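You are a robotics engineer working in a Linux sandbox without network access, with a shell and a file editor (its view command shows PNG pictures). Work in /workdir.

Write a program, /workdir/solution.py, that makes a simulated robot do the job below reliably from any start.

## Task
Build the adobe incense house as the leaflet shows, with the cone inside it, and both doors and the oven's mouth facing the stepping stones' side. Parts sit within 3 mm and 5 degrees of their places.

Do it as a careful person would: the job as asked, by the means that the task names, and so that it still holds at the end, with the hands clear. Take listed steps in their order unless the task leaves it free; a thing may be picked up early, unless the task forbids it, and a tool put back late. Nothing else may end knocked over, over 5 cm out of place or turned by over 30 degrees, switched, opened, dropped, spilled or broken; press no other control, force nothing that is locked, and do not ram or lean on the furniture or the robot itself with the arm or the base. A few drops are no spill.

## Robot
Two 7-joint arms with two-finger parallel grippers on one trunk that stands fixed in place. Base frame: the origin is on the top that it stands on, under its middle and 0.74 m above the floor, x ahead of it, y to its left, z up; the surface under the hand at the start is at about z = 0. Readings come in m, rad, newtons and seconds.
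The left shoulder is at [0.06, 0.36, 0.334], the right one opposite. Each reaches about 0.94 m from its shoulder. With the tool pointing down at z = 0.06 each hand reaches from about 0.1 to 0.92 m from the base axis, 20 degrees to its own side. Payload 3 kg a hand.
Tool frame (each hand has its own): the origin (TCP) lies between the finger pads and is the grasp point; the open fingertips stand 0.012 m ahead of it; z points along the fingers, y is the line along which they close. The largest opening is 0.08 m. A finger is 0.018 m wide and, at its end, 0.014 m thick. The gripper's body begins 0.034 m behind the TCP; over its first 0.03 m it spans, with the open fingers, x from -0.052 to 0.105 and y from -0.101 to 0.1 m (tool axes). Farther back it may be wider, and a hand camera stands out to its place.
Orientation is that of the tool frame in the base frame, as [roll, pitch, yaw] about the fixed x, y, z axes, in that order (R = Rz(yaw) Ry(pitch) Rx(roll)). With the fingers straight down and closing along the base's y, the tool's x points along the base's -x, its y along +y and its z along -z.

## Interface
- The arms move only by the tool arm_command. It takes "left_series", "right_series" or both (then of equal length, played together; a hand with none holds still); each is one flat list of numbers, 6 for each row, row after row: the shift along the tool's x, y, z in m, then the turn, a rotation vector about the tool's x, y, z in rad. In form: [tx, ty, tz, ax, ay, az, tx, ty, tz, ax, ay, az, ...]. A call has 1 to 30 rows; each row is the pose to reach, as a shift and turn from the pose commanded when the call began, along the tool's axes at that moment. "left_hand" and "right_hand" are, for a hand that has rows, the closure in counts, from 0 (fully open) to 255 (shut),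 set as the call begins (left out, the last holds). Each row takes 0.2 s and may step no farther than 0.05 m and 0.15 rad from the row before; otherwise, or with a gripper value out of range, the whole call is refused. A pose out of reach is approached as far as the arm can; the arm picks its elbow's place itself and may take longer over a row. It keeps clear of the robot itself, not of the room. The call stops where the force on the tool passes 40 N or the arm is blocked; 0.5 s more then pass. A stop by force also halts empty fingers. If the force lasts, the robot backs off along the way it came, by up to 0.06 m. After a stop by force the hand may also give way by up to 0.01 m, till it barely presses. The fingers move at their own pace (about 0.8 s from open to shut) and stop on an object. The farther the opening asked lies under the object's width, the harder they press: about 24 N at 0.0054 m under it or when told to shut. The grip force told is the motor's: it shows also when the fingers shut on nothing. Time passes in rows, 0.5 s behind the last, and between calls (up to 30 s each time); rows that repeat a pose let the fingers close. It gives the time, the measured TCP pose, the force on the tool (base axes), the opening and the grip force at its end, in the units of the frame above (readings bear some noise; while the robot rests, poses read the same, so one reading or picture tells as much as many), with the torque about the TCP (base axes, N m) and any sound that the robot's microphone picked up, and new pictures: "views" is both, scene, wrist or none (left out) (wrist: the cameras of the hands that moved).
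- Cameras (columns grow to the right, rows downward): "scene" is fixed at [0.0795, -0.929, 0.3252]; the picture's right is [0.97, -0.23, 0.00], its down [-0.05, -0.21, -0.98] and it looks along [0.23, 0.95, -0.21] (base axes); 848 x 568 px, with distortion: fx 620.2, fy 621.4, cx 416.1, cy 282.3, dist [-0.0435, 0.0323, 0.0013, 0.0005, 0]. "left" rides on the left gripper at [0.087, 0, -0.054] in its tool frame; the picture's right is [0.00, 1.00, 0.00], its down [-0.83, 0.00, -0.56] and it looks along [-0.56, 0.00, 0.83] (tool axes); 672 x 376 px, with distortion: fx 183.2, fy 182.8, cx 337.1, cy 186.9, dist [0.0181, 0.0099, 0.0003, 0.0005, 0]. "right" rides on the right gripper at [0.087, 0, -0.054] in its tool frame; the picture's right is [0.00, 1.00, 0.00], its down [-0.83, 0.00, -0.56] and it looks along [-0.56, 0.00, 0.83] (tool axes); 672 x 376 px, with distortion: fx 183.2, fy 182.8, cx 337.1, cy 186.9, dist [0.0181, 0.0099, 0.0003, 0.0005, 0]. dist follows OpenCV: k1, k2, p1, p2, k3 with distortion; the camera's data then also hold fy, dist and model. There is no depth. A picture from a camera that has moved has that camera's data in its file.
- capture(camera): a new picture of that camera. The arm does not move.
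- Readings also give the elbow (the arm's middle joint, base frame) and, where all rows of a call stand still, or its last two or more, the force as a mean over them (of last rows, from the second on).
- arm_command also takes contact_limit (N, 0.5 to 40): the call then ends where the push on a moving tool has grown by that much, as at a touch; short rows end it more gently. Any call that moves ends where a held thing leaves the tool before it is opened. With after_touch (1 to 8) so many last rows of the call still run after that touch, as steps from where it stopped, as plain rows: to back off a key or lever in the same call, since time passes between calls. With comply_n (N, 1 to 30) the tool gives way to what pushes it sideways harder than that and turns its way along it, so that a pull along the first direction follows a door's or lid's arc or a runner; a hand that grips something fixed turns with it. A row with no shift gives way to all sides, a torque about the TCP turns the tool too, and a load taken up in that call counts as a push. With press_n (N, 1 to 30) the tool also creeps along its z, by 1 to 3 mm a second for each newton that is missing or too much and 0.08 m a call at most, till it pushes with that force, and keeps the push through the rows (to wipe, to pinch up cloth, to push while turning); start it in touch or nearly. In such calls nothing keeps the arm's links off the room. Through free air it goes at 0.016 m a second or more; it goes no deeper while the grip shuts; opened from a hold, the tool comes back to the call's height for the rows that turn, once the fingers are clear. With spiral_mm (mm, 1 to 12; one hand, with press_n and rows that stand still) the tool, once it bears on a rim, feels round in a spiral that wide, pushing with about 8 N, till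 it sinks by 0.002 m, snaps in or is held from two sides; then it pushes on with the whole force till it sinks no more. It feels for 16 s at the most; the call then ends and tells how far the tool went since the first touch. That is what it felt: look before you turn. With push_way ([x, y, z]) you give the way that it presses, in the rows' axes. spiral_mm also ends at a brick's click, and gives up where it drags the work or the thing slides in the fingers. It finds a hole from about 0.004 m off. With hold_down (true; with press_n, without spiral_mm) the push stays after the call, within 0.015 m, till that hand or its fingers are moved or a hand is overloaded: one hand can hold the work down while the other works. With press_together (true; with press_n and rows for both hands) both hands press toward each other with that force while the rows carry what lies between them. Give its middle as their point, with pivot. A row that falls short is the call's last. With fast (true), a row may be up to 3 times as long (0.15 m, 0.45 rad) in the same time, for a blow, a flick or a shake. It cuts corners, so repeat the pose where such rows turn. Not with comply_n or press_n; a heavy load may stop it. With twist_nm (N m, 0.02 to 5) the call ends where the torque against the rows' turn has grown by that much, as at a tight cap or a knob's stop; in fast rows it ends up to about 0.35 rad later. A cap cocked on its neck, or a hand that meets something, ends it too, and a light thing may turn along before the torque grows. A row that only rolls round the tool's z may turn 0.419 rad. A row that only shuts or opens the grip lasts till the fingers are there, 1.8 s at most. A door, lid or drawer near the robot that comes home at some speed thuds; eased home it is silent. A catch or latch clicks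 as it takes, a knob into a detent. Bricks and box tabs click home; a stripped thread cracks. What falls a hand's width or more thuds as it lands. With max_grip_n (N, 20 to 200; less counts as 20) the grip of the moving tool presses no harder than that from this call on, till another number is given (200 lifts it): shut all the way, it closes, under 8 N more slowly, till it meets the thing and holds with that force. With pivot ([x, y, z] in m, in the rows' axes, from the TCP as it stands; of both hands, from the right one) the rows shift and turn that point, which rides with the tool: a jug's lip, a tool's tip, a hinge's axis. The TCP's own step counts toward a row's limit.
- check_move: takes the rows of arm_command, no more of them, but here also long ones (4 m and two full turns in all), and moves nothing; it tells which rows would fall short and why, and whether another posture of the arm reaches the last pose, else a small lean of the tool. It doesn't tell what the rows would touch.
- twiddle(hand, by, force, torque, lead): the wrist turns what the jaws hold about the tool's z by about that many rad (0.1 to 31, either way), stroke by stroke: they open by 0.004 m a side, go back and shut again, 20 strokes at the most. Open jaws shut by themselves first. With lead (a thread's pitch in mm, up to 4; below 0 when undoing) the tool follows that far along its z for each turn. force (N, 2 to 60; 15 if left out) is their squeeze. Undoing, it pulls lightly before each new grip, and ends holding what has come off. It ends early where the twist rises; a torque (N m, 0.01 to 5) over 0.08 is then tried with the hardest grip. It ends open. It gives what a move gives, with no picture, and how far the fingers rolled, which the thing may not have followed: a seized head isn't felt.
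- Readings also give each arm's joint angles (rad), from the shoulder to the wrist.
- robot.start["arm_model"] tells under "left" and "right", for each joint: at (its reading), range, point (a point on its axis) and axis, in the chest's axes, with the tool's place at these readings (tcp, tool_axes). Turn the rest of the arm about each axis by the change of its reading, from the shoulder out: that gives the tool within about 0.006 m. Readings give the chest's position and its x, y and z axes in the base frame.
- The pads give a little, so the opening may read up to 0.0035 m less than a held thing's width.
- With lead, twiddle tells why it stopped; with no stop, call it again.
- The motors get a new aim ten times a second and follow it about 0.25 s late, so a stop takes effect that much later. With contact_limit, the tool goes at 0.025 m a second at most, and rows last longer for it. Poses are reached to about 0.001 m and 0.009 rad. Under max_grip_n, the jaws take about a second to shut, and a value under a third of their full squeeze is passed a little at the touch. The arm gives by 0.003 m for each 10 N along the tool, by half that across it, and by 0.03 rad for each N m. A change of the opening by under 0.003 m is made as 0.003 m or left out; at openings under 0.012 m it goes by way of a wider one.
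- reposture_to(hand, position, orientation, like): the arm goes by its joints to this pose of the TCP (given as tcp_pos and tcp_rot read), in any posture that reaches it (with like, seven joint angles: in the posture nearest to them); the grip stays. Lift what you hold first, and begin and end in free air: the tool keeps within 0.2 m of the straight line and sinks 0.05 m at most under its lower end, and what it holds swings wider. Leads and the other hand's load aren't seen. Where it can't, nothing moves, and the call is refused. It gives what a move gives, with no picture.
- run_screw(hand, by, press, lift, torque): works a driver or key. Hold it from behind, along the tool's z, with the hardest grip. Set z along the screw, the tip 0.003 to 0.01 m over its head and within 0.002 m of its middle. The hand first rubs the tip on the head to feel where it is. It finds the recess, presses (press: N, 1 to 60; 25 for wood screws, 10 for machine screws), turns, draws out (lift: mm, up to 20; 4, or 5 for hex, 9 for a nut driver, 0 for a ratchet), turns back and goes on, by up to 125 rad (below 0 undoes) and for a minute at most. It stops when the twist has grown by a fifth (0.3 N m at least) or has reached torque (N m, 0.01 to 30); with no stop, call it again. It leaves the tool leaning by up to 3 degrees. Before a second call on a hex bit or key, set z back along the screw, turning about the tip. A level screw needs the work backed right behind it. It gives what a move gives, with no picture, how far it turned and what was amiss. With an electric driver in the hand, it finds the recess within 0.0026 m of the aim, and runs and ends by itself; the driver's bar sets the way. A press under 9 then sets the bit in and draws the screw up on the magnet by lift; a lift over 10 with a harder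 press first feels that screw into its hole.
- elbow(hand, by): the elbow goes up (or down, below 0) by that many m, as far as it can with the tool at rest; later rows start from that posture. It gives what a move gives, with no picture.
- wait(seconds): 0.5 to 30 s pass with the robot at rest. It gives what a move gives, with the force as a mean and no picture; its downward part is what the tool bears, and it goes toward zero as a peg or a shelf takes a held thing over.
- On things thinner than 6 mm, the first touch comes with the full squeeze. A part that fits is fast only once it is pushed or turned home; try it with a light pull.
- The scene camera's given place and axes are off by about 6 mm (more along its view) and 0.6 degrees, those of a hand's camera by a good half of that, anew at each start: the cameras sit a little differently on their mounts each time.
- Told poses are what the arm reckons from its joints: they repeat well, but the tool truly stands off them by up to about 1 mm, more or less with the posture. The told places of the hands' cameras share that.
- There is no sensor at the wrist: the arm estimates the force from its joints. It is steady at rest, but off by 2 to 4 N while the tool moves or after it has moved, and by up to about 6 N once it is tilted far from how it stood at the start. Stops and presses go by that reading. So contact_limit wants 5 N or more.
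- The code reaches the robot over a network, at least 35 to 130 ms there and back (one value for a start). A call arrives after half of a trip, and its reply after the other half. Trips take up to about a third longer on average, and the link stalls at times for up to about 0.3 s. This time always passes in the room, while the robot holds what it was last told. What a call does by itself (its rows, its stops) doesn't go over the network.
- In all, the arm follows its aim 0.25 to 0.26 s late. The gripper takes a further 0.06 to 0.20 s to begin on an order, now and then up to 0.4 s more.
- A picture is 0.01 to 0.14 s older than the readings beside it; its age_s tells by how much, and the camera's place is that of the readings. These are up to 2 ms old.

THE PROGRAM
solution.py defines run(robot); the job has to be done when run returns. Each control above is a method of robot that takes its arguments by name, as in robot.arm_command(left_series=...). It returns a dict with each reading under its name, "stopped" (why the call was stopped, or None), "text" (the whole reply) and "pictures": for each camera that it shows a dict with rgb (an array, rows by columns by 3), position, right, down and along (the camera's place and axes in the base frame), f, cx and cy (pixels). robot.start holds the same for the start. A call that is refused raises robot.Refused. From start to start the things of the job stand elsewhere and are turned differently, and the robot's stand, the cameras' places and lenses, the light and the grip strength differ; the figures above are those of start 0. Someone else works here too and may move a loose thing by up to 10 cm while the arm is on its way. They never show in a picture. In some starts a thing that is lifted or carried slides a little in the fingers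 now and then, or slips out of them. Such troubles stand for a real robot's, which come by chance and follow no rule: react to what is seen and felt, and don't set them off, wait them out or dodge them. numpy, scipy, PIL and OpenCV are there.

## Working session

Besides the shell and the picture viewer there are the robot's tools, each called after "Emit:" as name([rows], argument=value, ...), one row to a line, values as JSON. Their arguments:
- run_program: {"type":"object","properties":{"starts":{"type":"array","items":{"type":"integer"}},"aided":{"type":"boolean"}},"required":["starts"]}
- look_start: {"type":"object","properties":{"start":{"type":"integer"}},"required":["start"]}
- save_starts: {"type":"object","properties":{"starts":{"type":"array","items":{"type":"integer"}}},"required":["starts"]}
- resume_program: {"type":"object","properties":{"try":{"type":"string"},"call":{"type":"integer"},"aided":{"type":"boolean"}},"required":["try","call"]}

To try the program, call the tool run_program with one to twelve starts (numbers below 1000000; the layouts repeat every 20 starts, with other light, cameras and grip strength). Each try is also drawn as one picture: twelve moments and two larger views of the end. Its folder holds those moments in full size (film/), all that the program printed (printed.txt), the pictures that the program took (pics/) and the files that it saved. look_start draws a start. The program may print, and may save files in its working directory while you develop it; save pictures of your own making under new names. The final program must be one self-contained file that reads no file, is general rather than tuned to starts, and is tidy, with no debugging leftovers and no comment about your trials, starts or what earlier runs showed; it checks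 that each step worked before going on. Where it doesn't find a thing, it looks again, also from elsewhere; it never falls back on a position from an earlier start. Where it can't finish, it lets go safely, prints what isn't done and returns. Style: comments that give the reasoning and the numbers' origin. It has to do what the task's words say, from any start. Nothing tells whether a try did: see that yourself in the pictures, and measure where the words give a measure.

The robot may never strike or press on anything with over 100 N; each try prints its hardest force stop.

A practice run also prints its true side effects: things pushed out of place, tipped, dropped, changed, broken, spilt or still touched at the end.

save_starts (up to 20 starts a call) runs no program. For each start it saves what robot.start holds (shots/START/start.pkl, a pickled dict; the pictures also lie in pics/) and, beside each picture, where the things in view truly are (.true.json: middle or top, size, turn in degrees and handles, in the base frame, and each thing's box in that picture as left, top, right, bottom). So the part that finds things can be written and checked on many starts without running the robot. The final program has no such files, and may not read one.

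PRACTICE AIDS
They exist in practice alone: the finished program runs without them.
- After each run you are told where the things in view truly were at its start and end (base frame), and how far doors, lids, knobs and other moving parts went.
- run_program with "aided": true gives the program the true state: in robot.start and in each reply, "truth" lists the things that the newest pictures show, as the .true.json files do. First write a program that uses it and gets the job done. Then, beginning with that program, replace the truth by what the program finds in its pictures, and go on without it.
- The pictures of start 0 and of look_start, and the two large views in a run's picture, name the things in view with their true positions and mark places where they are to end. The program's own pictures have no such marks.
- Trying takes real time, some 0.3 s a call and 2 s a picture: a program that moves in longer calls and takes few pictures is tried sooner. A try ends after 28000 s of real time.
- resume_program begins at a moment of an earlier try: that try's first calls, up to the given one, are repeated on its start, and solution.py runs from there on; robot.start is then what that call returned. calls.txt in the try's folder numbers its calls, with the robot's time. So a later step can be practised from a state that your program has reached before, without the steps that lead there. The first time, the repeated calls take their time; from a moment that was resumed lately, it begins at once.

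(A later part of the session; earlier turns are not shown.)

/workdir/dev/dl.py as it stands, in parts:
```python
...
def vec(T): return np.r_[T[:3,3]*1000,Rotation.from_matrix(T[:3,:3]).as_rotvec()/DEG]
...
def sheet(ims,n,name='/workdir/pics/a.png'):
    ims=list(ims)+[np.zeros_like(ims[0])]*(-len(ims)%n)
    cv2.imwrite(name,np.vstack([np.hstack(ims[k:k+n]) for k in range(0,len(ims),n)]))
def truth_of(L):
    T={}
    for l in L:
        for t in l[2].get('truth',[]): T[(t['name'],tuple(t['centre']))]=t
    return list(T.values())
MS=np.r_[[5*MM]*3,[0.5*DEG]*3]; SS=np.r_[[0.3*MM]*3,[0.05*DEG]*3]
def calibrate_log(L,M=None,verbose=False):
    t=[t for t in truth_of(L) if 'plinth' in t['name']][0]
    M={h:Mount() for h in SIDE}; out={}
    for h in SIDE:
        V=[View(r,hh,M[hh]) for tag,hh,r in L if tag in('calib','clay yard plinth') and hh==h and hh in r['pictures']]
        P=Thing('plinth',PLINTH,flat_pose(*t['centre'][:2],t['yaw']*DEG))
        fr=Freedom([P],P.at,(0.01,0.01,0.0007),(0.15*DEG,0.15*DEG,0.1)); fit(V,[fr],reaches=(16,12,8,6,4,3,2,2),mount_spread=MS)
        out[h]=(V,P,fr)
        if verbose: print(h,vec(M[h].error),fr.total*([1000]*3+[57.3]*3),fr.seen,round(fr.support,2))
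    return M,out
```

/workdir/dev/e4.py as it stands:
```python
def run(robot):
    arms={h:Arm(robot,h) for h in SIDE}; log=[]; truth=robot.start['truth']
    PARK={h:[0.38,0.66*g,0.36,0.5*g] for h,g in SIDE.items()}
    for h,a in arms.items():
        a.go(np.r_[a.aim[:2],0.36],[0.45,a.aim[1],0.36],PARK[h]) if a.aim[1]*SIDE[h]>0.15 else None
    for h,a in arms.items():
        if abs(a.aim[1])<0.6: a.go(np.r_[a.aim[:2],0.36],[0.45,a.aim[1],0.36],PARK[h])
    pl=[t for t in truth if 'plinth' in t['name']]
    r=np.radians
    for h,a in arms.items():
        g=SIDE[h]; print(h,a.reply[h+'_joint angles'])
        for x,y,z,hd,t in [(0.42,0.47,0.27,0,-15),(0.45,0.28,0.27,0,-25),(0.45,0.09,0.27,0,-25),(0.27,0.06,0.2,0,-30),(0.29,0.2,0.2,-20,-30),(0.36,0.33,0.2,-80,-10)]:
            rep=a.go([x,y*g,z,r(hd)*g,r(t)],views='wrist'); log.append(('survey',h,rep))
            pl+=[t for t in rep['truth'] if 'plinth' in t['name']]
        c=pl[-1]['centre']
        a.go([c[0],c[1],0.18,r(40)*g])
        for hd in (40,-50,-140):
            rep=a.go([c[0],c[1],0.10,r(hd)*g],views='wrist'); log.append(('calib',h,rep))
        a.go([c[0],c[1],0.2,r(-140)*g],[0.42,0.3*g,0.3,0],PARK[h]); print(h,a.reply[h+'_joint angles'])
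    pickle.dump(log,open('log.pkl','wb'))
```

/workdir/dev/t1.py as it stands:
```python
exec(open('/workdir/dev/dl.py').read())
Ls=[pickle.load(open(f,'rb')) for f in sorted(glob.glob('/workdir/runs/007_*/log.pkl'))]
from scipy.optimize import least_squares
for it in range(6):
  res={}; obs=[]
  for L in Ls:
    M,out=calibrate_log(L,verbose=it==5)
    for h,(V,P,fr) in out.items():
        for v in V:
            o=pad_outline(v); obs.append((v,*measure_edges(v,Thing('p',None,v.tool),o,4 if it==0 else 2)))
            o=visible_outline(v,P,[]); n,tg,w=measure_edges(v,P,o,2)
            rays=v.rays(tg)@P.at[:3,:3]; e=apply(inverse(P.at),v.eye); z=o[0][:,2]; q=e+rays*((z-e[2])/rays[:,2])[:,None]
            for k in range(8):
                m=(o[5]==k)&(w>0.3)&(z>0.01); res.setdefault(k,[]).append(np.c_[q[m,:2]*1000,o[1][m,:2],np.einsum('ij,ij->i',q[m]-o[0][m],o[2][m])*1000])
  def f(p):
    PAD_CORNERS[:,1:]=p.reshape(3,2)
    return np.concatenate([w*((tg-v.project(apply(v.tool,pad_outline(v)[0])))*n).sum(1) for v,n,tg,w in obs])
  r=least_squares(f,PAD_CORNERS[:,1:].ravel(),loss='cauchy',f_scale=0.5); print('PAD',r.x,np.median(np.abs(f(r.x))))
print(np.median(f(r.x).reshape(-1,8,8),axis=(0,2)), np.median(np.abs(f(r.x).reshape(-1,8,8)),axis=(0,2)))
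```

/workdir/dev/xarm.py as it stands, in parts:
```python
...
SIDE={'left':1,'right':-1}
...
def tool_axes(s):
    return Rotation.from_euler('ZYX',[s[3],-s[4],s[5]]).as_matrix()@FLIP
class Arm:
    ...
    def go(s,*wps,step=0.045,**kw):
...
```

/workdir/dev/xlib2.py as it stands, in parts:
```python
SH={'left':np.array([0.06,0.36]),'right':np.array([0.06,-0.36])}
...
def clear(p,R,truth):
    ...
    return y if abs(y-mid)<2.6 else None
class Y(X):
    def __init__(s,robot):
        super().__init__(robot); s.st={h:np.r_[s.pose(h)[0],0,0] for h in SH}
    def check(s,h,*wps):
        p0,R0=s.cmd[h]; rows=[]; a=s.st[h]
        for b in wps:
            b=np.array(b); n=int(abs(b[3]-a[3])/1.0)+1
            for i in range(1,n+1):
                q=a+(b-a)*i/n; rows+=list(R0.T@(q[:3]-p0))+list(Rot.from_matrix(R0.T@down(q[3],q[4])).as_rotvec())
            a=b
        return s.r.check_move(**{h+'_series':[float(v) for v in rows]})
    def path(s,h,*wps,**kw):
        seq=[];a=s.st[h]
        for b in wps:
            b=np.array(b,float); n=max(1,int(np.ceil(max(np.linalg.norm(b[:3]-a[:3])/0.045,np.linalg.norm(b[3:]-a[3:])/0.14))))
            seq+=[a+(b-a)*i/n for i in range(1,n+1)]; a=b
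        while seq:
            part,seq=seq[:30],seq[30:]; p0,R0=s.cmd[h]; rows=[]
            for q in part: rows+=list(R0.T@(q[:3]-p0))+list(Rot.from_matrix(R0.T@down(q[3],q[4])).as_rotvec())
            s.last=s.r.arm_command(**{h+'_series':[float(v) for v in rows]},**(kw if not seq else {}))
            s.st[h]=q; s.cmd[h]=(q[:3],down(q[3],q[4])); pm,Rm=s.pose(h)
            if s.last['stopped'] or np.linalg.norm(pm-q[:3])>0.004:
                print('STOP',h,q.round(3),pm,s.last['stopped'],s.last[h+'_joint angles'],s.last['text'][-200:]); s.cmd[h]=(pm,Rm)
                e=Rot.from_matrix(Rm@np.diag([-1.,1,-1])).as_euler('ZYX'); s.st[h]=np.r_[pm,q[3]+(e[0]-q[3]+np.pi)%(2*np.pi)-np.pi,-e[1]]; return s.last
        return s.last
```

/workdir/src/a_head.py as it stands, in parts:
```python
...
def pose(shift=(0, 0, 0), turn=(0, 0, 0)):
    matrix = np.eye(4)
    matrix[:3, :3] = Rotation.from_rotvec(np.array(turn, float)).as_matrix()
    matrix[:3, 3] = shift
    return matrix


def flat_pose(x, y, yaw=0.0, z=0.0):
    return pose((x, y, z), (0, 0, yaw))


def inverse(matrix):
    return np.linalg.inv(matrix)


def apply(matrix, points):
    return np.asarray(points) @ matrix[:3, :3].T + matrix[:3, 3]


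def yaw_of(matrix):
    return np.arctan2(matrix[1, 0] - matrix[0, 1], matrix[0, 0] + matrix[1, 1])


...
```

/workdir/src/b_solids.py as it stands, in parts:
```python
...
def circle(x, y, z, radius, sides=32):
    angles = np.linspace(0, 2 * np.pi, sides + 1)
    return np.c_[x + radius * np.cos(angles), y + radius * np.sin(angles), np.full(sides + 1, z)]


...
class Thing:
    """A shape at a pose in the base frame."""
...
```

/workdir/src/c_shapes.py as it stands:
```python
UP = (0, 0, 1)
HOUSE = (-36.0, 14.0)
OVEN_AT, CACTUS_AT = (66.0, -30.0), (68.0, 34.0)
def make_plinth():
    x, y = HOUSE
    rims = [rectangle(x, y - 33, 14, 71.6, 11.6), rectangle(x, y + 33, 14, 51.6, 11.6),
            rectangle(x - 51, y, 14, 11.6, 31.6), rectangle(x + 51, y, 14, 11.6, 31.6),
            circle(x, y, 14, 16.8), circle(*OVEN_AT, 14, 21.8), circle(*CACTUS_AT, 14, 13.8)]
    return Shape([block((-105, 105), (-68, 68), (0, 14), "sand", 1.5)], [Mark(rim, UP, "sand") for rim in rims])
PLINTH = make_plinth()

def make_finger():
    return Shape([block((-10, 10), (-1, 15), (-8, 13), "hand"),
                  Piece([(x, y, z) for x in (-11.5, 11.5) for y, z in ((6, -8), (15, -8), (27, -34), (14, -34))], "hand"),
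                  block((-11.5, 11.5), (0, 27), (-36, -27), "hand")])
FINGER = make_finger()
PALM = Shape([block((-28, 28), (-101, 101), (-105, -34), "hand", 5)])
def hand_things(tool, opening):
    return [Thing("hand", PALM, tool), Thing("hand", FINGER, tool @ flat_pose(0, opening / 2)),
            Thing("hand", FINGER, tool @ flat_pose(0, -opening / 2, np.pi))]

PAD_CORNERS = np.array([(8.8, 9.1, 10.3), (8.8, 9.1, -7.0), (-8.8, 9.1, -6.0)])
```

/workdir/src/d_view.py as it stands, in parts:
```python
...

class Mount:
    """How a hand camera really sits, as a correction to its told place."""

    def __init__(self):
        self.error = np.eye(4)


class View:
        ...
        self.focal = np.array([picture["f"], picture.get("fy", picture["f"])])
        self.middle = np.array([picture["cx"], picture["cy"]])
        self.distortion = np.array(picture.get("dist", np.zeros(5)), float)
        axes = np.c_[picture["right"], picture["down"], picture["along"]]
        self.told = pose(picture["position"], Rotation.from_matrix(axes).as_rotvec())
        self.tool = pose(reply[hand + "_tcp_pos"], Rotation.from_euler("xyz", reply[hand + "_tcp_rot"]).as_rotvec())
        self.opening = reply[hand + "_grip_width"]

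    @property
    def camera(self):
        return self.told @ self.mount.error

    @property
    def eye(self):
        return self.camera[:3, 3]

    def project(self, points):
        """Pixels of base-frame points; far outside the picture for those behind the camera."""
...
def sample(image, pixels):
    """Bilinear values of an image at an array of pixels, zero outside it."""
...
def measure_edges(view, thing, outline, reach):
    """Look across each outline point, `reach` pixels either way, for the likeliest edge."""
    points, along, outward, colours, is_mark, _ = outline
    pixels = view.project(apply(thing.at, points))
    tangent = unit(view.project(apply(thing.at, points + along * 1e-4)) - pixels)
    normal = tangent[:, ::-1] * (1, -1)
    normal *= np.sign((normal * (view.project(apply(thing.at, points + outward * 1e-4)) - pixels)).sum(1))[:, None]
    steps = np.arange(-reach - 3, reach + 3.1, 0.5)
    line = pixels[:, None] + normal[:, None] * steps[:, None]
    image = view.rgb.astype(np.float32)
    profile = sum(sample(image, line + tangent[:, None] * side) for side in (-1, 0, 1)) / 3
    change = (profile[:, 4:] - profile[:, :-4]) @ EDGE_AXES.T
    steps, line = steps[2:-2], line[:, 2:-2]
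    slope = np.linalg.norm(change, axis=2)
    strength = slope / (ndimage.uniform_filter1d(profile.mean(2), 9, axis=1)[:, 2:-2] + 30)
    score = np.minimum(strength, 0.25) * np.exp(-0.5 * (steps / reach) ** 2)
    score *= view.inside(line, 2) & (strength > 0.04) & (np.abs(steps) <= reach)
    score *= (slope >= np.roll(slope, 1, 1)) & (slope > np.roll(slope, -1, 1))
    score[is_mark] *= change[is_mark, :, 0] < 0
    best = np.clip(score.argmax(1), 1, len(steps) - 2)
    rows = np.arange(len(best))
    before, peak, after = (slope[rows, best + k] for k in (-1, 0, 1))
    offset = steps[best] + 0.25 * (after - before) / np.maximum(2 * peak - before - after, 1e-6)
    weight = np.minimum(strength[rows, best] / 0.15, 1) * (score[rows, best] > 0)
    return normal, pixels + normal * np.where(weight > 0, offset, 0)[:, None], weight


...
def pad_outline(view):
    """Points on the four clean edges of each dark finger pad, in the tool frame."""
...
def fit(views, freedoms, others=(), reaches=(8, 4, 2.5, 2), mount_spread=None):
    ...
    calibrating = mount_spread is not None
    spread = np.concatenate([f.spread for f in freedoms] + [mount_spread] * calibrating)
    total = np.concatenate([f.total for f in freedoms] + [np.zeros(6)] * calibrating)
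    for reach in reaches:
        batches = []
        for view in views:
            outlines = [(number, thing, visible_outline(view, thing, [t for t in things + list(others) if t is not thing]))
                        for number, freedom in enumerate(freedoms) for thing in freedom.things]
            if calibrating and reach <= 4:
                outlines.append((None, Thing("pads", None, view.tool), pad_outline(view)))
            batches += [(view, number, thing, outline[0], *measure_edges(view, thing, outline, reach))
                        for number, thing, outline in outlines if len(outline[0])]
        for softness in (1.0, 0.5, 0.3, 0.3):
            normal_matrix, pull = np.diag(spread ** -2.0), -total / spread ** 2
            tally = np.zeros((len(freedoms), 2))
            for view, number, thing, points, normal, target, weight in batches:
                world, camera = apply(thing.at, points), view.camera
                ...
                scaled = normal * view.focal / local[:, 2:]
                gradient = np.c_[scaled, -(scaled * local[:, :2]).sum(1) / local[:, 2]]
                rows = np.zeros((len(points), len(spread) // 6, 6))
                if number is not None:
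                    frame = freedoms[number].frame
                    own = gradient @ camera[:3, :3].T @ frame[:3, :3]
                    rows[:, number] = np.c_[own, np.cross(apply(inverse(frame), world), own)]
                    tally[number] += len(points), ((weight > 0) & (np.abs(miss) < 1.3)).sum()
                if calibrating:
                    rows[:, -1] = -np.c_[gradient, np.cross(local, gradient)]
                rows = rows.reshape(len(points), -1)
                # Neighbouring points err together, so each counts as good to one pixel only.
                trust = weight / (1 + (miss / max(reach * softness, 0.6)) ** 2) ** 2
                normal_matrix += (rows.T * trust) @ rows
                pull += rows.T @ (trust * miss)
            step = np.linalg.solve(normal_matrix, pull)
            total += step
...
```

```bash
cd /workdir; cat >> dev/t1.py <<'E'
ims=[]
for v,n,tg,w in obs[::7][:4]:
    im=cv2.resize(np.clip(v.rgb[...,::-1]*1.6,0,255).astype('uint8'),None,fx=7,fy=7,interpolation=cv2.INTER_CUBIC)
    for p,q,ww in zip(v.project(apply(v.tool,pad_outline(v)[0])),tg,w):
        cv2.circle(im,tuple(int(x) for x in (p+.5)*7),2,(0,255,0),-1); cv2.circle(im,tuple(int(x) for x in (q+.5)*7),2,(0,0,255) if ww>0 else (255,0,0),-1)
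    ims+=[im[225*7:295*7,222*7:282*7],im[225*7:295*7,392*7:452*7]]
sheet(ims,4)
E
python3 dev/t1.py >/dev/null
```

```text
(no output)
```

View /workdir/pics/a.png

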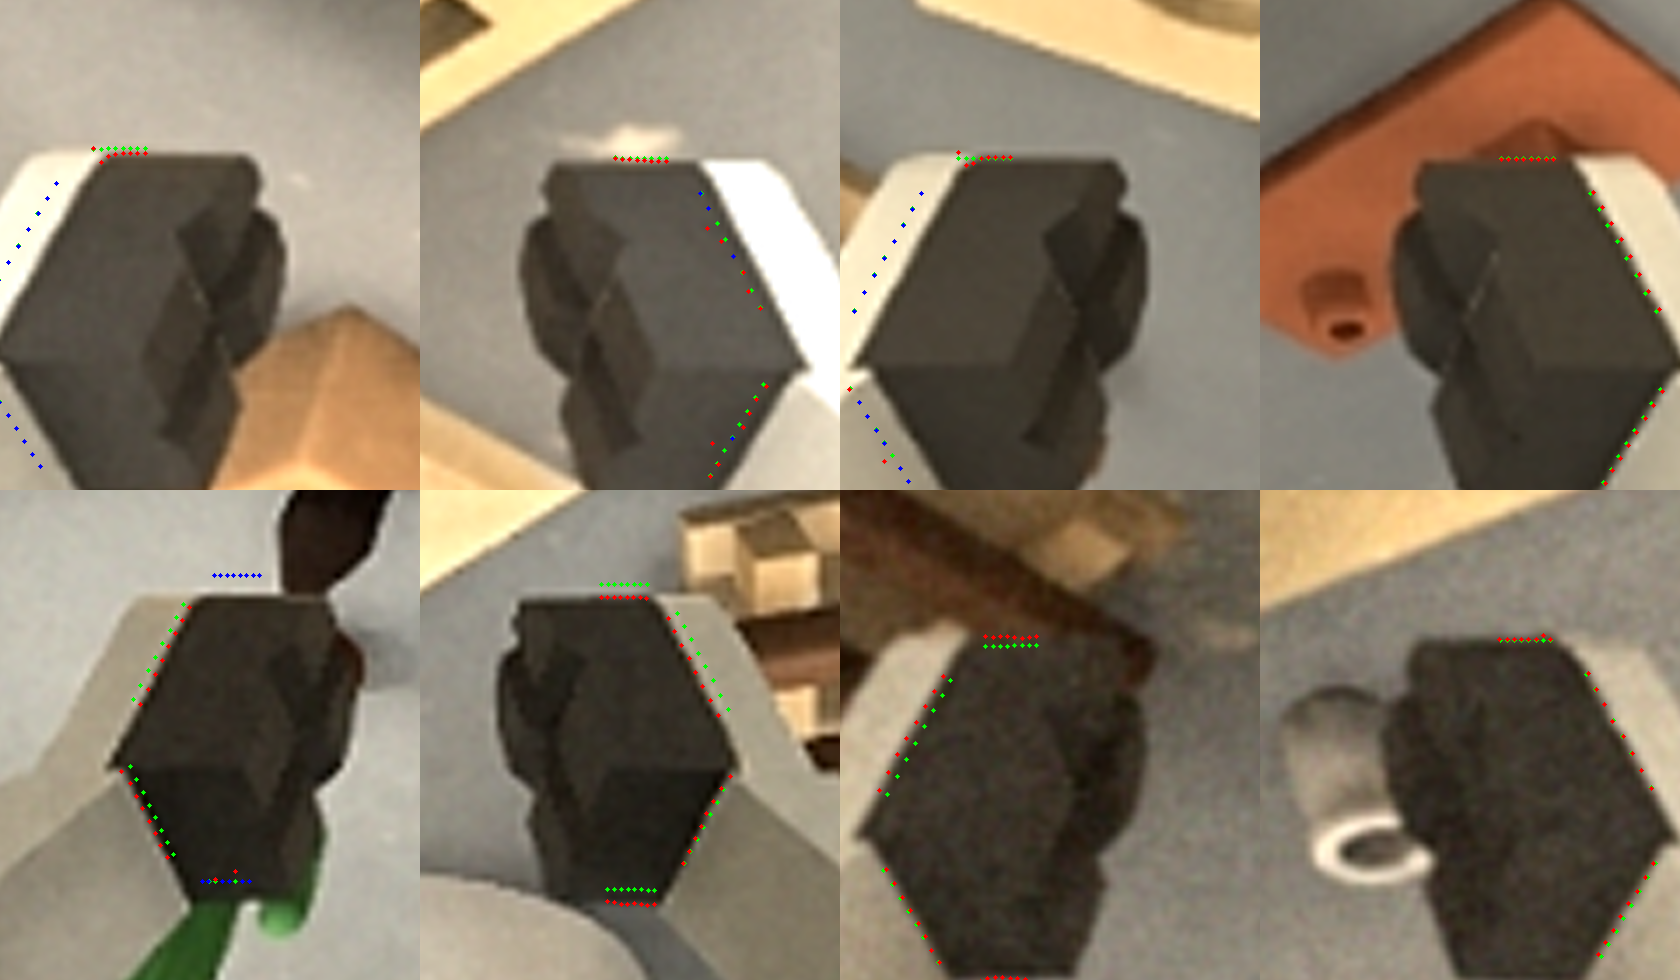

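```bash
cd /workdir; python3 - <<'E'
s=open('src/d_view.py').read()
s=s.replace("if calibrating and reach <= 4:","if calibrating:")
s=s.replace("    score[is_mark] *= change[is_mark, :, 0] < 0\n","""    score[is_mark] *= change[is_mark, :, 0] < 0
    score[colours == "pad"] *= change[colours == "pad", :, 0] > 12
""")
open('src/d_view.py','w').write(s)
E
python3 dev/t1.py
```

```text
PAD [ 9.04  8.85  9.25 -5.76  8.84 -6.05] 0.7702328578809341
PAD [ 9.1   8.79  9.24 -5.57  8.66 -6.1 ] 0.37697096551713094
PAD [ 9.13  8.77  9.26 -5.52  8.6  -6.11] 0.3443018722474639
PAD [ 9.16  8.75  9.27 -5.5   8.59 -6.11] 0.33853303368257043
PAD [ 9.17  8.75  9.3  -5.48  8.59 -6.12] 0.3488657538454739
left [ 1.18 -1.18  2.67  0.03  0.17 -0.36] [-0.73 -0.5   0.11  0.08 -0.11 -0.26] 1432.0 1.0
right [ 0.7  -0.22  1.26 -0.01 -0.3  -0.09] [ 0.73 -1.15 -0.17  0.03 -0.09 -0.33] 1403.0 1.0
left [-0.04 -1.28  3.96 -0.02 -0.04  0.11] [-0.19  1.38 -1.21 -0.03 -0.01  0.44] 1447.0 1.0
right [ 0.03 -0.35  5.84  0.14  0.37 -0.03] [-0.53  0.32 -0.56  0.07 -0.05  0.5 ] 1419.0 1.0
left [-0.45 -0.44 -8.39  0.01  0.11 -0.31] [ 0.07 -1.74  0.36  0.05  0.04  0.22] 1364.0 1.0
right [ 2.54  0.56 -4.18 -0.15  0.04 -0.15] [ 0.25 -0.6  -0.16  0.06  0.07 -0.04] 1367.0 0.99
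left [ 2.69 -0.42  4.05 -0.34  0.17 -0.02] [-1.1   1.01  0.25  0.16 -0.09  0.41] 1440.0 1.0
right [-0.25  0.06  3.01  0.31 -0.02  0.27] [-0.78  0.45 -0.5   0.14 -0.01 -0.02] 1418.0 1.0
PAD [ 9.17  8.74  9.33 -5.45  8.59 -6.12] 0.35397021735240514
[ 0.  0.  0.  0.  0.  0.  0. -0.] [0.39 0.47 0.66 0.57 0.41 0.22 0.33 0.3 ]
```

```bash
cd /workdir; cat > dev/t2.py <<'E'
exec(open('/workdir/dev/dl.py').read())
PAD_CORNERS[:,1:]=np.array([9.17,8.74,9.33,-5.45,8.59,-6.12]).reshape(3,2)
Ls=[pickle.load(open(f,'rb')) for f in sorted(glob.glob('/workdir/runs/007_*/log.pkl'))]
def rr(V):
    out=[]
    for v in V:
        o=pad_outline(v); n,tg,w=measure_edges(v,Thing('p',None,v.tool),o,4); r=((tg-v.project(apply(v.tool,o[0])))*n).sum(1); r[w==0]=np.nan; out.append(r.reshape(8,8))
    return np.nanmedian(np.array(out),axis=(0,2))
for L in Ls:
    M,out=calibrate_log(L)
    for h,(V,P,fr) in out.items():
        print(h,vec(M[h].error),rr(V),[v.opening for v in V])
        fit(V,[],reaches=(6,4,3,2),mount_spread=MS*3); print('   pads',vec(M[h].error),rr(V))
E
python3 dev/t2.py
```

```text
left [ 1.18 -1.17  2.67  0.03  0.17 -0.37] [0.43 0.76 2.38 1.06 1.47 0.12 0.09 0.02] [0.08, 0.08, 0.08]
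   pads [-0.05 -0.92  4.3  -0.31  0.44 -0.62] [ 0.1  -0.15 -0.1   0.26 -0.23 -0.36 -0.01  0.11]
right [ 0.71 -0.22  1.26 -0.01 -0.31 -0.08] [ 0.14  0.27  0.81  0.12  0.12  0.37  0.31 -0.14] [0.08, 0.08, 0.08]
   pads [ 0.48 -0.27  1.79 -0.2  -0.24 -0.07] [-0.07 -0.17  0.08 -0.19 -0.43  0.14  0.38 -0.14]
left [-0.05 -1.28  3.95 -0.02 -0.04  0.11] [ 2.2   0.08  0.51 -0.23  0.31 -3.57 -0.07 -0.47] [0.08, 0.08, 0.08]
   pads [ 3.88 -4.09  5.4  -1.99 -1.93  0.74] [ 1.71 -0.21  0.33  0.   -0.15 -1.71  0.07  1.52]
right [ 0.03 -0.35  5.83  0.13  0.37 -0.03] [ 0.06 -0.27 -0.21 -0.08 -1.33 -0.15  0.12 -0.31] [0.08, 0.08, 0.08]
   pads [ 1.37 -0.47  5.27  0.22 -0.06  0.22] [ 0.05 -0.25  1.03 -0.02 -0.06 -0.19  0.2  -0.23]
left [-0.47 -0.43 -8.39  0.01  0.11 -0.31] [ 0.06 -0.48 -0.97  0.96 -0.24  1.23  0.62  1.31] [0.08, 0.08, 0.08]
   pads [ 2.11 -0.83 -8.26 -0.13 -0.7  -0.02] [ 0.15 -0.32  0.1  -0.07  0.67  0.05  0.12  1.19]
right [ 2.54  0.57 -4.18 -0.14  0.04 -0.15] [-0.16  0.08  0.77  0.72 -0.31  0.03 -0.18 -0.01] [0.08, 0.08, 0.08]
   pads [ 2.14 -0.6  -2.9  -0.99  0.17 -0.21] [-0.24 -0.14 -0.08  0.11 -1.08 -0.57 -0.16 -0.03]
left [ 2.69 -0.42  4.05 -0.34  0.17 -0.02] [-0.    0.02  2.45  2.15  0.15 -0.27 -0.5  -0.47] [0.0799, 0.0799, 0.0799]
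   pads [ 2.03 -2.2   7.65 -2.15  0.39 -0.16] [-0.13 -0.22  0.15  0.11 -1.27 -1.34 -0.47 -1.48]
right [-0.25  0.04  3.    0.31 -0.02  0.27] [-0.84 -0.31 -0.02 -0.17  0.12 -0.43  1.14  0.01] [0.0799, 0.0799, 0.0799]
   pads [-0.5   0.38  2.53  0.72 -0.04  0.02] [ 0.11 -0.04  0.4   0.33 -0.38 -0.01  0.17 -0.2 ]
```

```bash
cd /workdir; cat > dev/t2.py <<'E'
exec(open('/workdir/dev/dl.py').read())
PAD_CORNERS[:,1:]=np.array([9.17,8.74,9.33,-5.45,8.59,-6.12]).reshape(3,2)
Ls=[pickle.load(open(f,'rb')) for f in sorted(glob.glob('/workdir/runs/007_*/log.pkl'))]
ims=[]
for L in Ls:
    M,out=calibrate_log(L)
    for h,(V,P,fr) in out.items():
        v=V[0]; print(v.focal,v.middle,v.distortion,vec(inverse(v.tool)@v.told))
        rgb=np.median([View(r,hh,M[hh]).rgb for t,hh,r in L if hh==h],axis=0).astype('uint8')
        y,z=np.meshgrid(np.arange(34,60,0.115),np.arange(14,-22,-0.115))
        ims.append(np.clip(sample(rgb,v.project(apply(v.tool,np.stack([np.full(y.shape,8.8),y,z],-1)*MM)))[...,::-1]*1.8,0,255).astype('uint8'))
        ims.append(np.clip(sample(rgb,v.project(apply(v.tool,np.stack([np.full(y.shape,8.8),-y,z],-1)*MM)))[...,::-1]*1.8,0,255).astype('uint8'))
sheet(ims,8)
E
python3 dev/t2.py
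```

```text
[183.2 182.8] [337.1 186.9] [0.02 0.01 0.   0.   0.  ] [ 85.94   1.62 -53.87 -26.67 -26.84  87.06]
[183.2 182.8] [337.1 186.9] [0.02 0.01 0.   0.   0.  ] [ 87.31  -0.01 -54.05 -26.74 -26.95  87.11]
[183.2 182.8] [337.1 186.9] [0.02 0.01 0.   0.   0.  ] [ 85.55  -0.66 -53.74 -26.72 -26.83  87.12]
[183.2 182.8] [337.1 186.9] [0.02 0.01 0.   0.   0.  ] [ 86.16   0.74 -53.93 -26.79 -26.93  87.08]
[183.2 182.8] [337.1 186.9] [0.02 0.01 0.   0.   0.  ] [ 88.23   0.34 -53.9  -26.85 -26.85  87.02]
[183.2 182.8] [337.1 186.9] [0.02 0.01 0.   0.   0.  ] [ 86.59  -0.79 -54.1  -26.87 -26.69  87.08]
[183.2 182.8] [337.1 186.9] [0.02 0.01 0.   0.   0.  ] [ 86.54   1.61 -53.79 -26.85 -26.81  87.02]
[183.2 182.8] [337.1 186.9] [0.02 0.01 0.   0.   0.  ] [ 87.28  -0.11 -53.96 -26.92 -26.75  86.99]
```

View /workdir/pics/a.png

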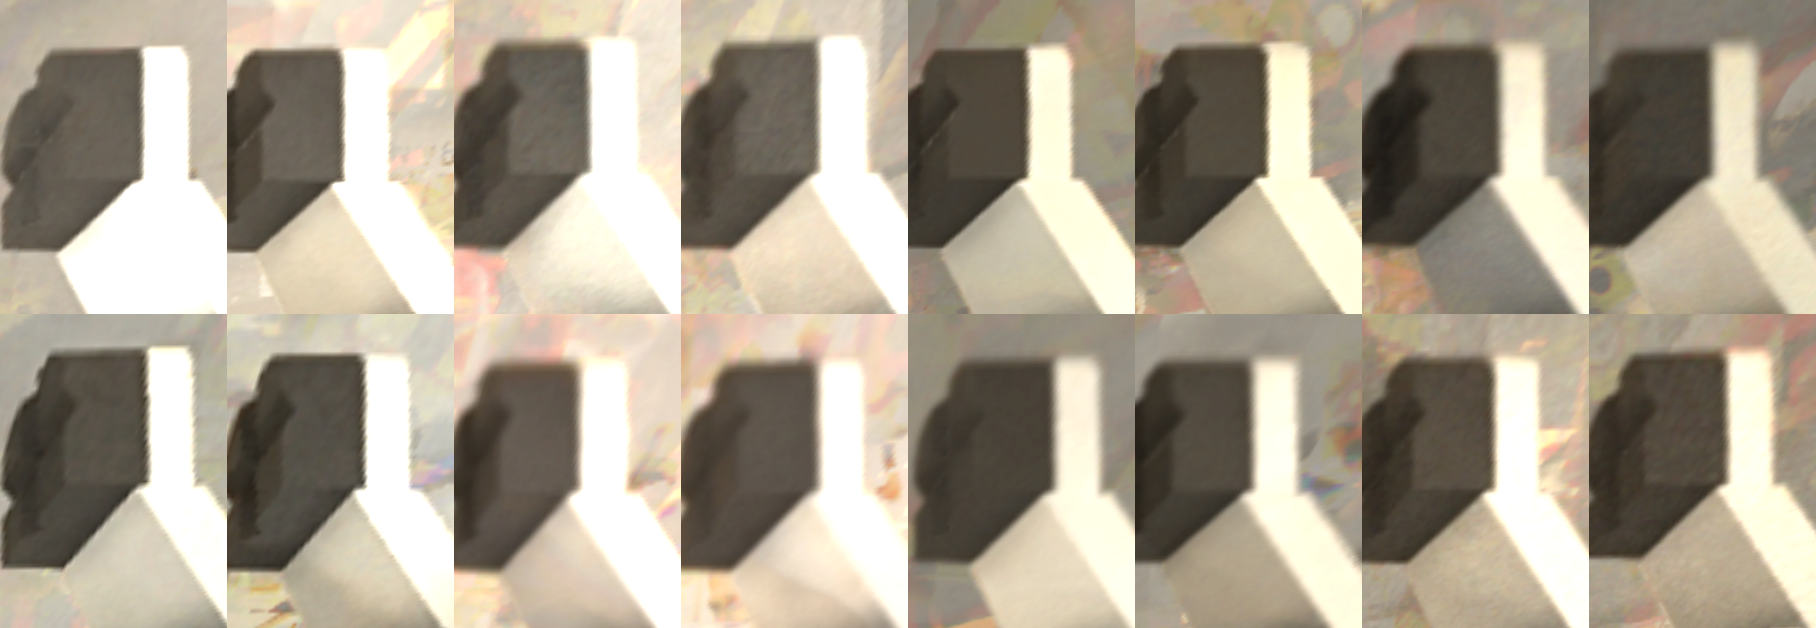

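```bash
cd /workdir; cat > dev/t3.py <<'E'
exec(open('/workdir/dev/dl.py').read())
for f in ['runs/007_start13/log.pkl','runs/006_start1/log.pkl']:
  L=pickle.load(open(f,'rb'))
  for t,h,r in L[:13]:
    if h not in r['pictures']: continue
    v=View(r,h,Mount()); d=v.told[:3,3]-apply(v.tool,[0.087,0,-0.054])
    print(t[:6],h[0],vec(inverse(v.tool)@v.told),'world',d*1000,'tcp',v.tool[:3,3],round(yaw_of(v.tool@np.diag([-1,1,-1,1]))/DEG))
E
python3 dev/t3.py
```

```text
survey l [ 86.89   1.4  -53.87 -26.68 -26.87  87.07] world [ 0.07  1.39 -0.16] tcp [0.42 0.47 0.27] 0
survey l [ 86.91   1.39 -53.67 -26.83 -26.89  87.15] world [-0.06  1.39 -0.33] tcp [0.45 0.28 0.27] 0
survey l [ 87.14   1.39 -53.99 -26.78 -26.99  87.11] world [-0.13  1.39  0.05] tcp [0.45 0.09 0.27] 0
survey l [ 87.42   1.28 -53.72 -26.75 -26.95  87.03] world [-0.5   1.28 -0.04] tcp [0.27 0.06 0.2 ] 0
survey l [ 87.57   1.3  -53.29 -26.85 -26.91  87.06] world [-0.35  1.51 -0.34] tcp [0.29 0.2  0.2 ] -20
survey l [ 87.98   0.11 -53.5  -26.92 -26.92  87.09] world [-0.07  1.05 -0.32] tcp [0.36 0.33 0.2 ] -80
calib l [ 85.94   1.62 -53.87 -26.67 -26.84  87.06] world [-0.23  1.92 -0.13] tcp [ 0.28 -0.08  0.1 ] 40
calib l [ 88.04   0.45 -53.9  -26.85 -26.99  87.01] world [-0.32  1.08 -0.1 ] tcp [ 0.28 -0.08  0.1 ] -50
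calib l [ 87.08  -1.55 -53.63 -26.93 -26.85  87.08] world [-0.92  1.24 -0.37] tcp [ 0.28 -0.08  0.1 ] -140
survey r [ 87.28   0.79 -54.04 -26.73 -26.94  87.12] world [-0.26  0.79  0.11] tcp [ 0.42 -0.47  0.27] 0
survey r [ 87.35   0.58 -53.91 -26.78 -26.95  87.12] world [-0.36  0.58  0.07] tcp [ 0.45 -0.28  0.27] 0
survey r [ 87.37   0.64 -53.78 -26.76 -26.92  87.11] world [-0.43  0.64 -0.05] tcp [ 0.45 -0.09  0.27] 0
survey r [ 87.51   0.4  -53.32 -26.77 -26.89  87.12] world [-0.78  0.4  -0.33] tcp [ 0.27 -0.06  0.2 ] 0
clay y l [ 85.7    0.46 -53.2  -26.88 -26.9   87.09] world [ 1.07 -0.88 -0.8 ] tcp [ 0.3  -0.    0.09] -59
clay y l [ 86.89  -1.57 -53.26 -26.74 -26.88  87.01] world [ 0.9  -1.29 -0.74] tcp [0.31 0.05 0.09] 31
clay y l [ 88.86  -0.26 -52.7  -26.71 -26.75  87.16] world [ 1.19 -1.45 -1.3 ] tcp [0.26 0.06 0.09] 121
clay y l [ 88.     1.48 -53.2  -26.82 -26.75  87.08] world [ 1.62 -0.76 -0.8 ] tcp [0.25 0.01 0.09] -149
door w l [ 86.68   1.23 -52.66 -26.93 -26.87  87.1 ] world [ 1.22 -1.04 -0.92] tcp [0.36 0.21 0.1 ] -90
door w l [ 86.59  -1.05 -52.59 -26.77 -26.94  86.99] world [ 1.15 -1.04 -0.92] tcp [0.39 0.24 0.1 ] 0
door w l [ 88.47   1.02 -53.79 -26.74 -26.76  87.17] world [ 1.08 -1.02 -1.01] tcp [0.34 0.24 0.11] 180
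door w l [ 86.26  -1.05 -53.54 -26.69 -26.87  87.11] world [ 0.74 -1.05 -0.46] tcp [0.45 0.24 0.1 ] 0
plain  l [ 86.46   1.21 -52.62 -26.97 -26.89  87.06] world [ 1.21 -1.23 -0.82] tcp [0.4  0.21 0.1 ] -90
plain  l [ 86.29  -0.98 -52.5  -26.82 -26.84  87.01] world [ 1.44 -0.99 -0.82] tcp [0.44 0.24 0.1 ] 0
plain  l [ 88.29   1.19 -53.66 -26.79 -26.74  87.17] world [ 0.86 -1.19 -1.02] tcp [0.37 0.23 0.1 ] 180
plain  l [ 86.39  -0.98 -53.27 -26.77 -26.89  87.07] world [ 0.61 -0.98 -0.73] tcp [0.49 0.23 0.06] 0
short  l [ 86.48   1.14 -52.76 -26.9  -26.95  87.08] world [ 1.13 -1.14 -0.72] tcp [0.45 0.24 0.1 ] -90
```

```bash
cd /workdir; python3 - <<'E'
s=open('src/d_view.py').read()
a=s.index("class Mount:"); b=s.index("    @property\n    def eye")
s=s[:a]+'''def tool_pose(reply, hand):
    return pose(reply[hand + "_tcp_pos"], Rotation.from_euler("xyz", reply[hand + "_tcp_rot"]).as_rotvec())


class Mount:
    """Where a hand camera sits on its tool: as told at the start, and a correction to that.

    Camera poses are reckoned from the tool's reading, so that what is seen and what is
    commanded share one and the same error of the arm."""

    def __init__(self, start, hand):
        picture = start["pictures"][hand]
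        axes = np.c_[picture["right"], picture["down"], picture["along"]]
        self.told = inverse(tool_pose(start, hand)) @ pose(picture["position"], Rotation.from_matrix(axes).as_rotvec())
        self.error = np.eye(4)


class View:
    def __init__(self, reply, hand, mount):
        picture = reply["pictures"][hand]
        self.hand, self.mount = hand, mount
        self.rgb = picture["rgb"]
        self.focal = np.array([picture["f"], picture.get("fy", picture["f"])])
        self.middle = np.array([picture["cx"], picture["cy"]])
        self.distortion = np.array(picture.get("dist", np.zeros(5)), float)
        self.tool = tool_pose(reply, hand)
        self.opening = reply[hand + "_grip_width"]

    @property
    def camera(self):
        return self.tool @ self.mount.told @ self.mount.error

'''+s[b:]
open('src/d_view.py','w').write(s)
s=open('dev/dl.py').read()
s=s.replace("M={h:Mount() for h in SIDE}; out={}","M={h:Mount([r for _,hh,r in L if hh==h and h in r['pictures']][0],h) for h in SIDE}; out={}")
open('dev/dl.py','w').write(s)
s=open('dev/t1.py').read()
s=s.replace("print(h,vec","print(h,vec")
open('dev/t1.py','w').write(s)
E
python3 dev/t1.py
```

```text
PAD [ 9.18  8.9   9.31 -5.29  8.28 -6.02] 0.17249519769603033
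PAD [ 9.23  8.91  9.35 -5.19  8.38 -6.02] 0.11015107661265665
PAD [ 9.25  8.92  9.38 -5.18  8.4  -6.03] 0.10988051846982293
PAD [ 9.26  8.93  9.39 -5.17  8.41 -6.03] 0.10821136795737069
PAD [ 9.27  8.93  9.4  -5.17  8.42 -6.03] 0.10827455865648697
left [-0.21 -1.09  3.2  -0.04  0.26 -0.32] [ 0.45  0.09 -0.22  0.07 -0.   -0.25] 1432.0 1.0
right [-0.24  0.32  1.76  0.05 -0.21 -0.17] [ 1.   -0.64 -0.42  0.06 -0.03 -0.24] 1403.0 1.0
left [-0.87 -2.81  3.21 -0.14  0.15 -0.13] [-0.51  0.   -0.51 -0.    0.01  0.72] 1448.0 1.0
right [-0.42 -0.58  5.48  0.17  0.39  0.04] [-0.53 -0.5  -0.42  0.04  0.    0.45] 1420.0 1.0
left [ 0.64  1.04 -7.36  0.18 -0.13  0.01] [-0.54 -0.4  -0.49  0.    0.02 -0.09] 1367.0 1.0
right [ 3.31  0.8  -3.88 -0.19 -0.05 -0.14] [-0.18 -0.22 -0.32  0.05  0.05 -0.07] 1368.0 0.99
left [ 1.44  0.39  4.51 -0.27  0.24 -0.  ] [-0.05 -0.2   0.04  0.15 -0.05  0.37] 1441.0 1.0
right [-0.85  0.27  3.31  0.23  0.14 -0.12] [-0.32  0.1  -0.58  0.09  0.05  0.39] 1420.0 1.0
PAD [ 9.28  8.93  9.41 -5.17  8.43 -6.03] 0.10723081867511133
[ 0.   -0.01  0.02 -0.02  0.08 -0.08  0.04  0.  ] [0.09 0.22 0.06 0.09 0.16 0.12 0.09 0.17]
```

```bash
cd /workdir; sed -i 's/^PAD_CORNERS = .*/PAD_CORNERS = np.array([(8.8, 9.3, 8.7), (8.8, 9.4, -5.4), (-8.8, 8.4, -6.25)])/' src/c_shapes.py; cat >> dev/dl.py <<'E'
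def ortho(v,T,o,ex,ey,ur,vr,res,grid=5,gain=1.3):
    us=np.arange(ur[0],ur[1],res); vs=np.arange(vr[1],vr[0],-res)
    u,w=np.meshgrid(us,vs); P=np.array(o)+u[...,None]*np.array(ex)+w[...,None]*np.array(ey)
    uv=v.project(apply(T,P*MM)).astype('f'); im=cv2.remap(np.ascontiguousarray(v.rgb[...,::-1]),uv[...,0],uv[...,1],cv2.INTER_CUBIC)
    im=np.clip(im*gain,0,255).astype('uint8'); ov=im.copy()
    for g in np.arange(np.ceil(ur[0]/grid),ur[1]/grid)*grid:
        x=int(round((g-ur[0])/res)); cv2.line(ov,(x,0),(x,im.shape[0]),(255,255,0) if g%10==0 else (128,128,128),1)
    for g in np.arange(np.ceil(vr[0]/grid),vr[1]/grid)*grid:
        y=int(round((vr[1]-g)/res)); cv2.line(ov,(0,y),(im.shape[1],y),(255,255,0) if g%10==0 else (128,128,128),1)
    im=cv2.addWeighted(im,0.75,ov,0.25,0)
    for g in np.arange(np.ceil(ur[0]/10),ur[1]/10)*10: cv2.putText(im,f'{g:.0f}',(int((g-ur[0])/res)+1,10),0,0.35,(0,255,255))
    for g in np.arange(np.ceil(vr[0]/10),vr[1]/10)*10: cv2.putText(im,f'{g:.0f}',(0,int((vr[1]-g)/res)-1),0,0.35,(0,255,255))
    return im
def tpose(t,z=0): return flat_pose(*t['centre'][:2],t['yaw']*DEG,z)
X_,Y_,Z_=np.eye(3)
E
cat > dev/t4.py <<'E'
exec(open('/workdir/dev/dl.py').read())
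L=pickle.load(open('runs/006_start1/log.pkl','rb')); M,_=calibrate_log(L,verbose=True)
V={i:View(r,h,M[h]) for i,(t,h,r) in enumerate(L) if h in r['pictures']}
T={t['name']:t for t in truth_of(L)}
sw=[t for t in truth_of(L) if t['name']=='short wall']
a=ortho(V[5],tpose(T['door wall']),(0,-5,0),X_,Z_,(-62,62),(0,82),0.14)
b=ortho(V[7],tpose(T['plain wall']),(0,-5,0),X_,Z_,(-62,62),(0,82),0.14)
c=ortho(V[11],tpose(T['plain wall']),(0,39,0),X_,Z_,(-62,62),(0,82),0.14)
d=ortho(V[7],tpose(T['door wall']),(0,0,75.5),X_,Y_,(-62,62),(-20,62),0.14)
sheet([a,b,c,d],2)
E
python3 dev/t4.py
```

```text
left [-0.94  4.04 -2.33  0.06  0.03 -0.14] [-0.51  0.69 -0.15  0.06 -0.02  0.17] 1938.0 1.0
right [-0.02  0.89 -1.9   0.45  0.05  0.06] [ 0.19  0.95  0.19  0.03 -0.06  0.06] 1404.0 1.0
```

View /workdir/pics/a.png

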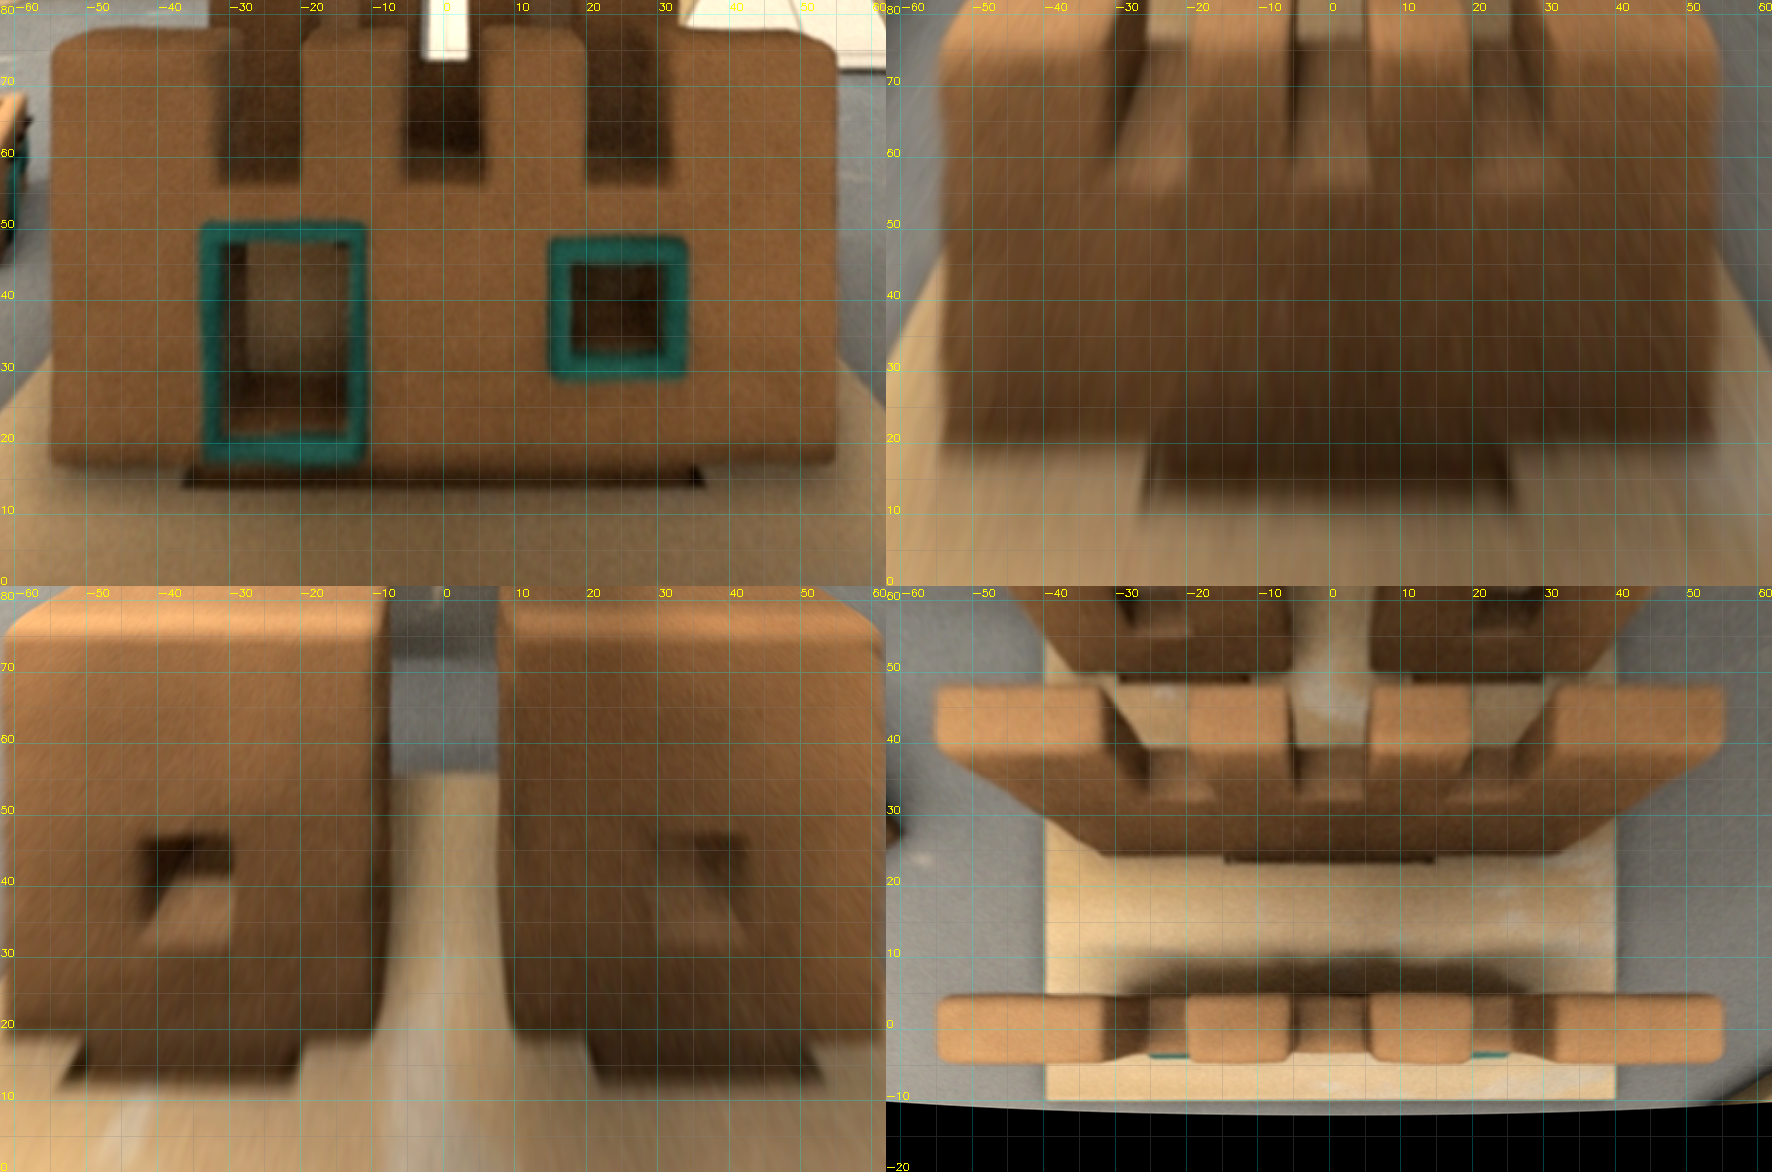

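```bash
cd /workdir; python3 - <<'E'
x=open('dev/xlib2.py').read()
x=x[:x.index('class Y(X)')]
s=open('dev/e4.py').read()
s=s.replace("; print(h,a.reply[h+'_joint angles'])","")
s=s.replace("    pickle.dump","""    T={}
    for l in log:
        for t in l[2]['truth']: T[(t['name'],tuple(t['centre']))]=t
    truth=list(T.values())
    for h,a in arms.items():
        if not SIDEVIEWS: break
        g=SIDE[h]
        for t in truth:
            if not any(k in t['name'] for k in('flat roof','room','chimney','incense','oven','cactus','short','beam')): continue
            c=np.array(t['centre']); 
            if 'beam' in t['name'] and any(l[0]==t['name'] for l in log): continue
            d=c[:2]-SH[h]; az=np.arctan2(d[1],d[0])
            if not 0.36<np.linalg.norm(d)<0.75: continue
            cands=[]
            for k in range(4):
                yw=az+(r(t['yaw']+90*k)-az+np.pi)%(2*np.pi)-np.pi
                if abs(yw-az)>1.3: continue
                for tilt in (56,48):
                    s6=np.r_[0,0,0,yw,r(tilt),0]; R=tool_axes(s6)
                    for dist in (0.06,0.075,0.09):
                        for zc in (0.032,0.045,0.06):
                            s6=s6.copy(); s6[:3]=np.r_[c[:2]-dist*np.array([np.cos(yw),np.sin(yw)]),zc]-R@np.array([0.087,0,-0.054])
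                            if min(clear(s6[:3]+[0,0,u],R,truth) for u in(0,0.03,0.06,0.1))>0.008: cands.append((dist+zc-(k==1)*0.03,s6))
            for _,s6 in sorted(cands,key=lambda c:c[0])[:1]:
                robot.reposture_to(hand=h,position=[0.42,0.3*g,0.33],orientation=[np.pi,0,np.pi],like=[0.17,-0.6,0,2.6,0,1.1,0.17]); a.aim=np.r_[0.42,0.3*g,0.33,0,0,0]
                up=s6+[0,0,0.12,0,0,0]; mid=np.r_[min(up[0],0.42),up[1],0.28,up[3:]]
                rep=a.go(mid,up); 
                if np.allclose(a.aim,up):
                    rep=a.go(s6,views='wrist')
                    if h in rep['pictures']: log.append((t['name'],h,rep))
                a.go(a.aim+[0,0,0.12,0,0,0],mid,[0.42,0.3*g,0.33])
        a.go(PARK[h],**{h+'_hand':255}); log.append(('shut',h,a.go(PARK[h][:3]+[0],views='wrist')))
    pickle.dump""")
open('dev/e5.py','w').write(x+s)
E
(cat dev/xarm.py; echo "SIDEVIEWS=True"; cat dev/e5.py) > solution.py
```

```text
(no output)
```

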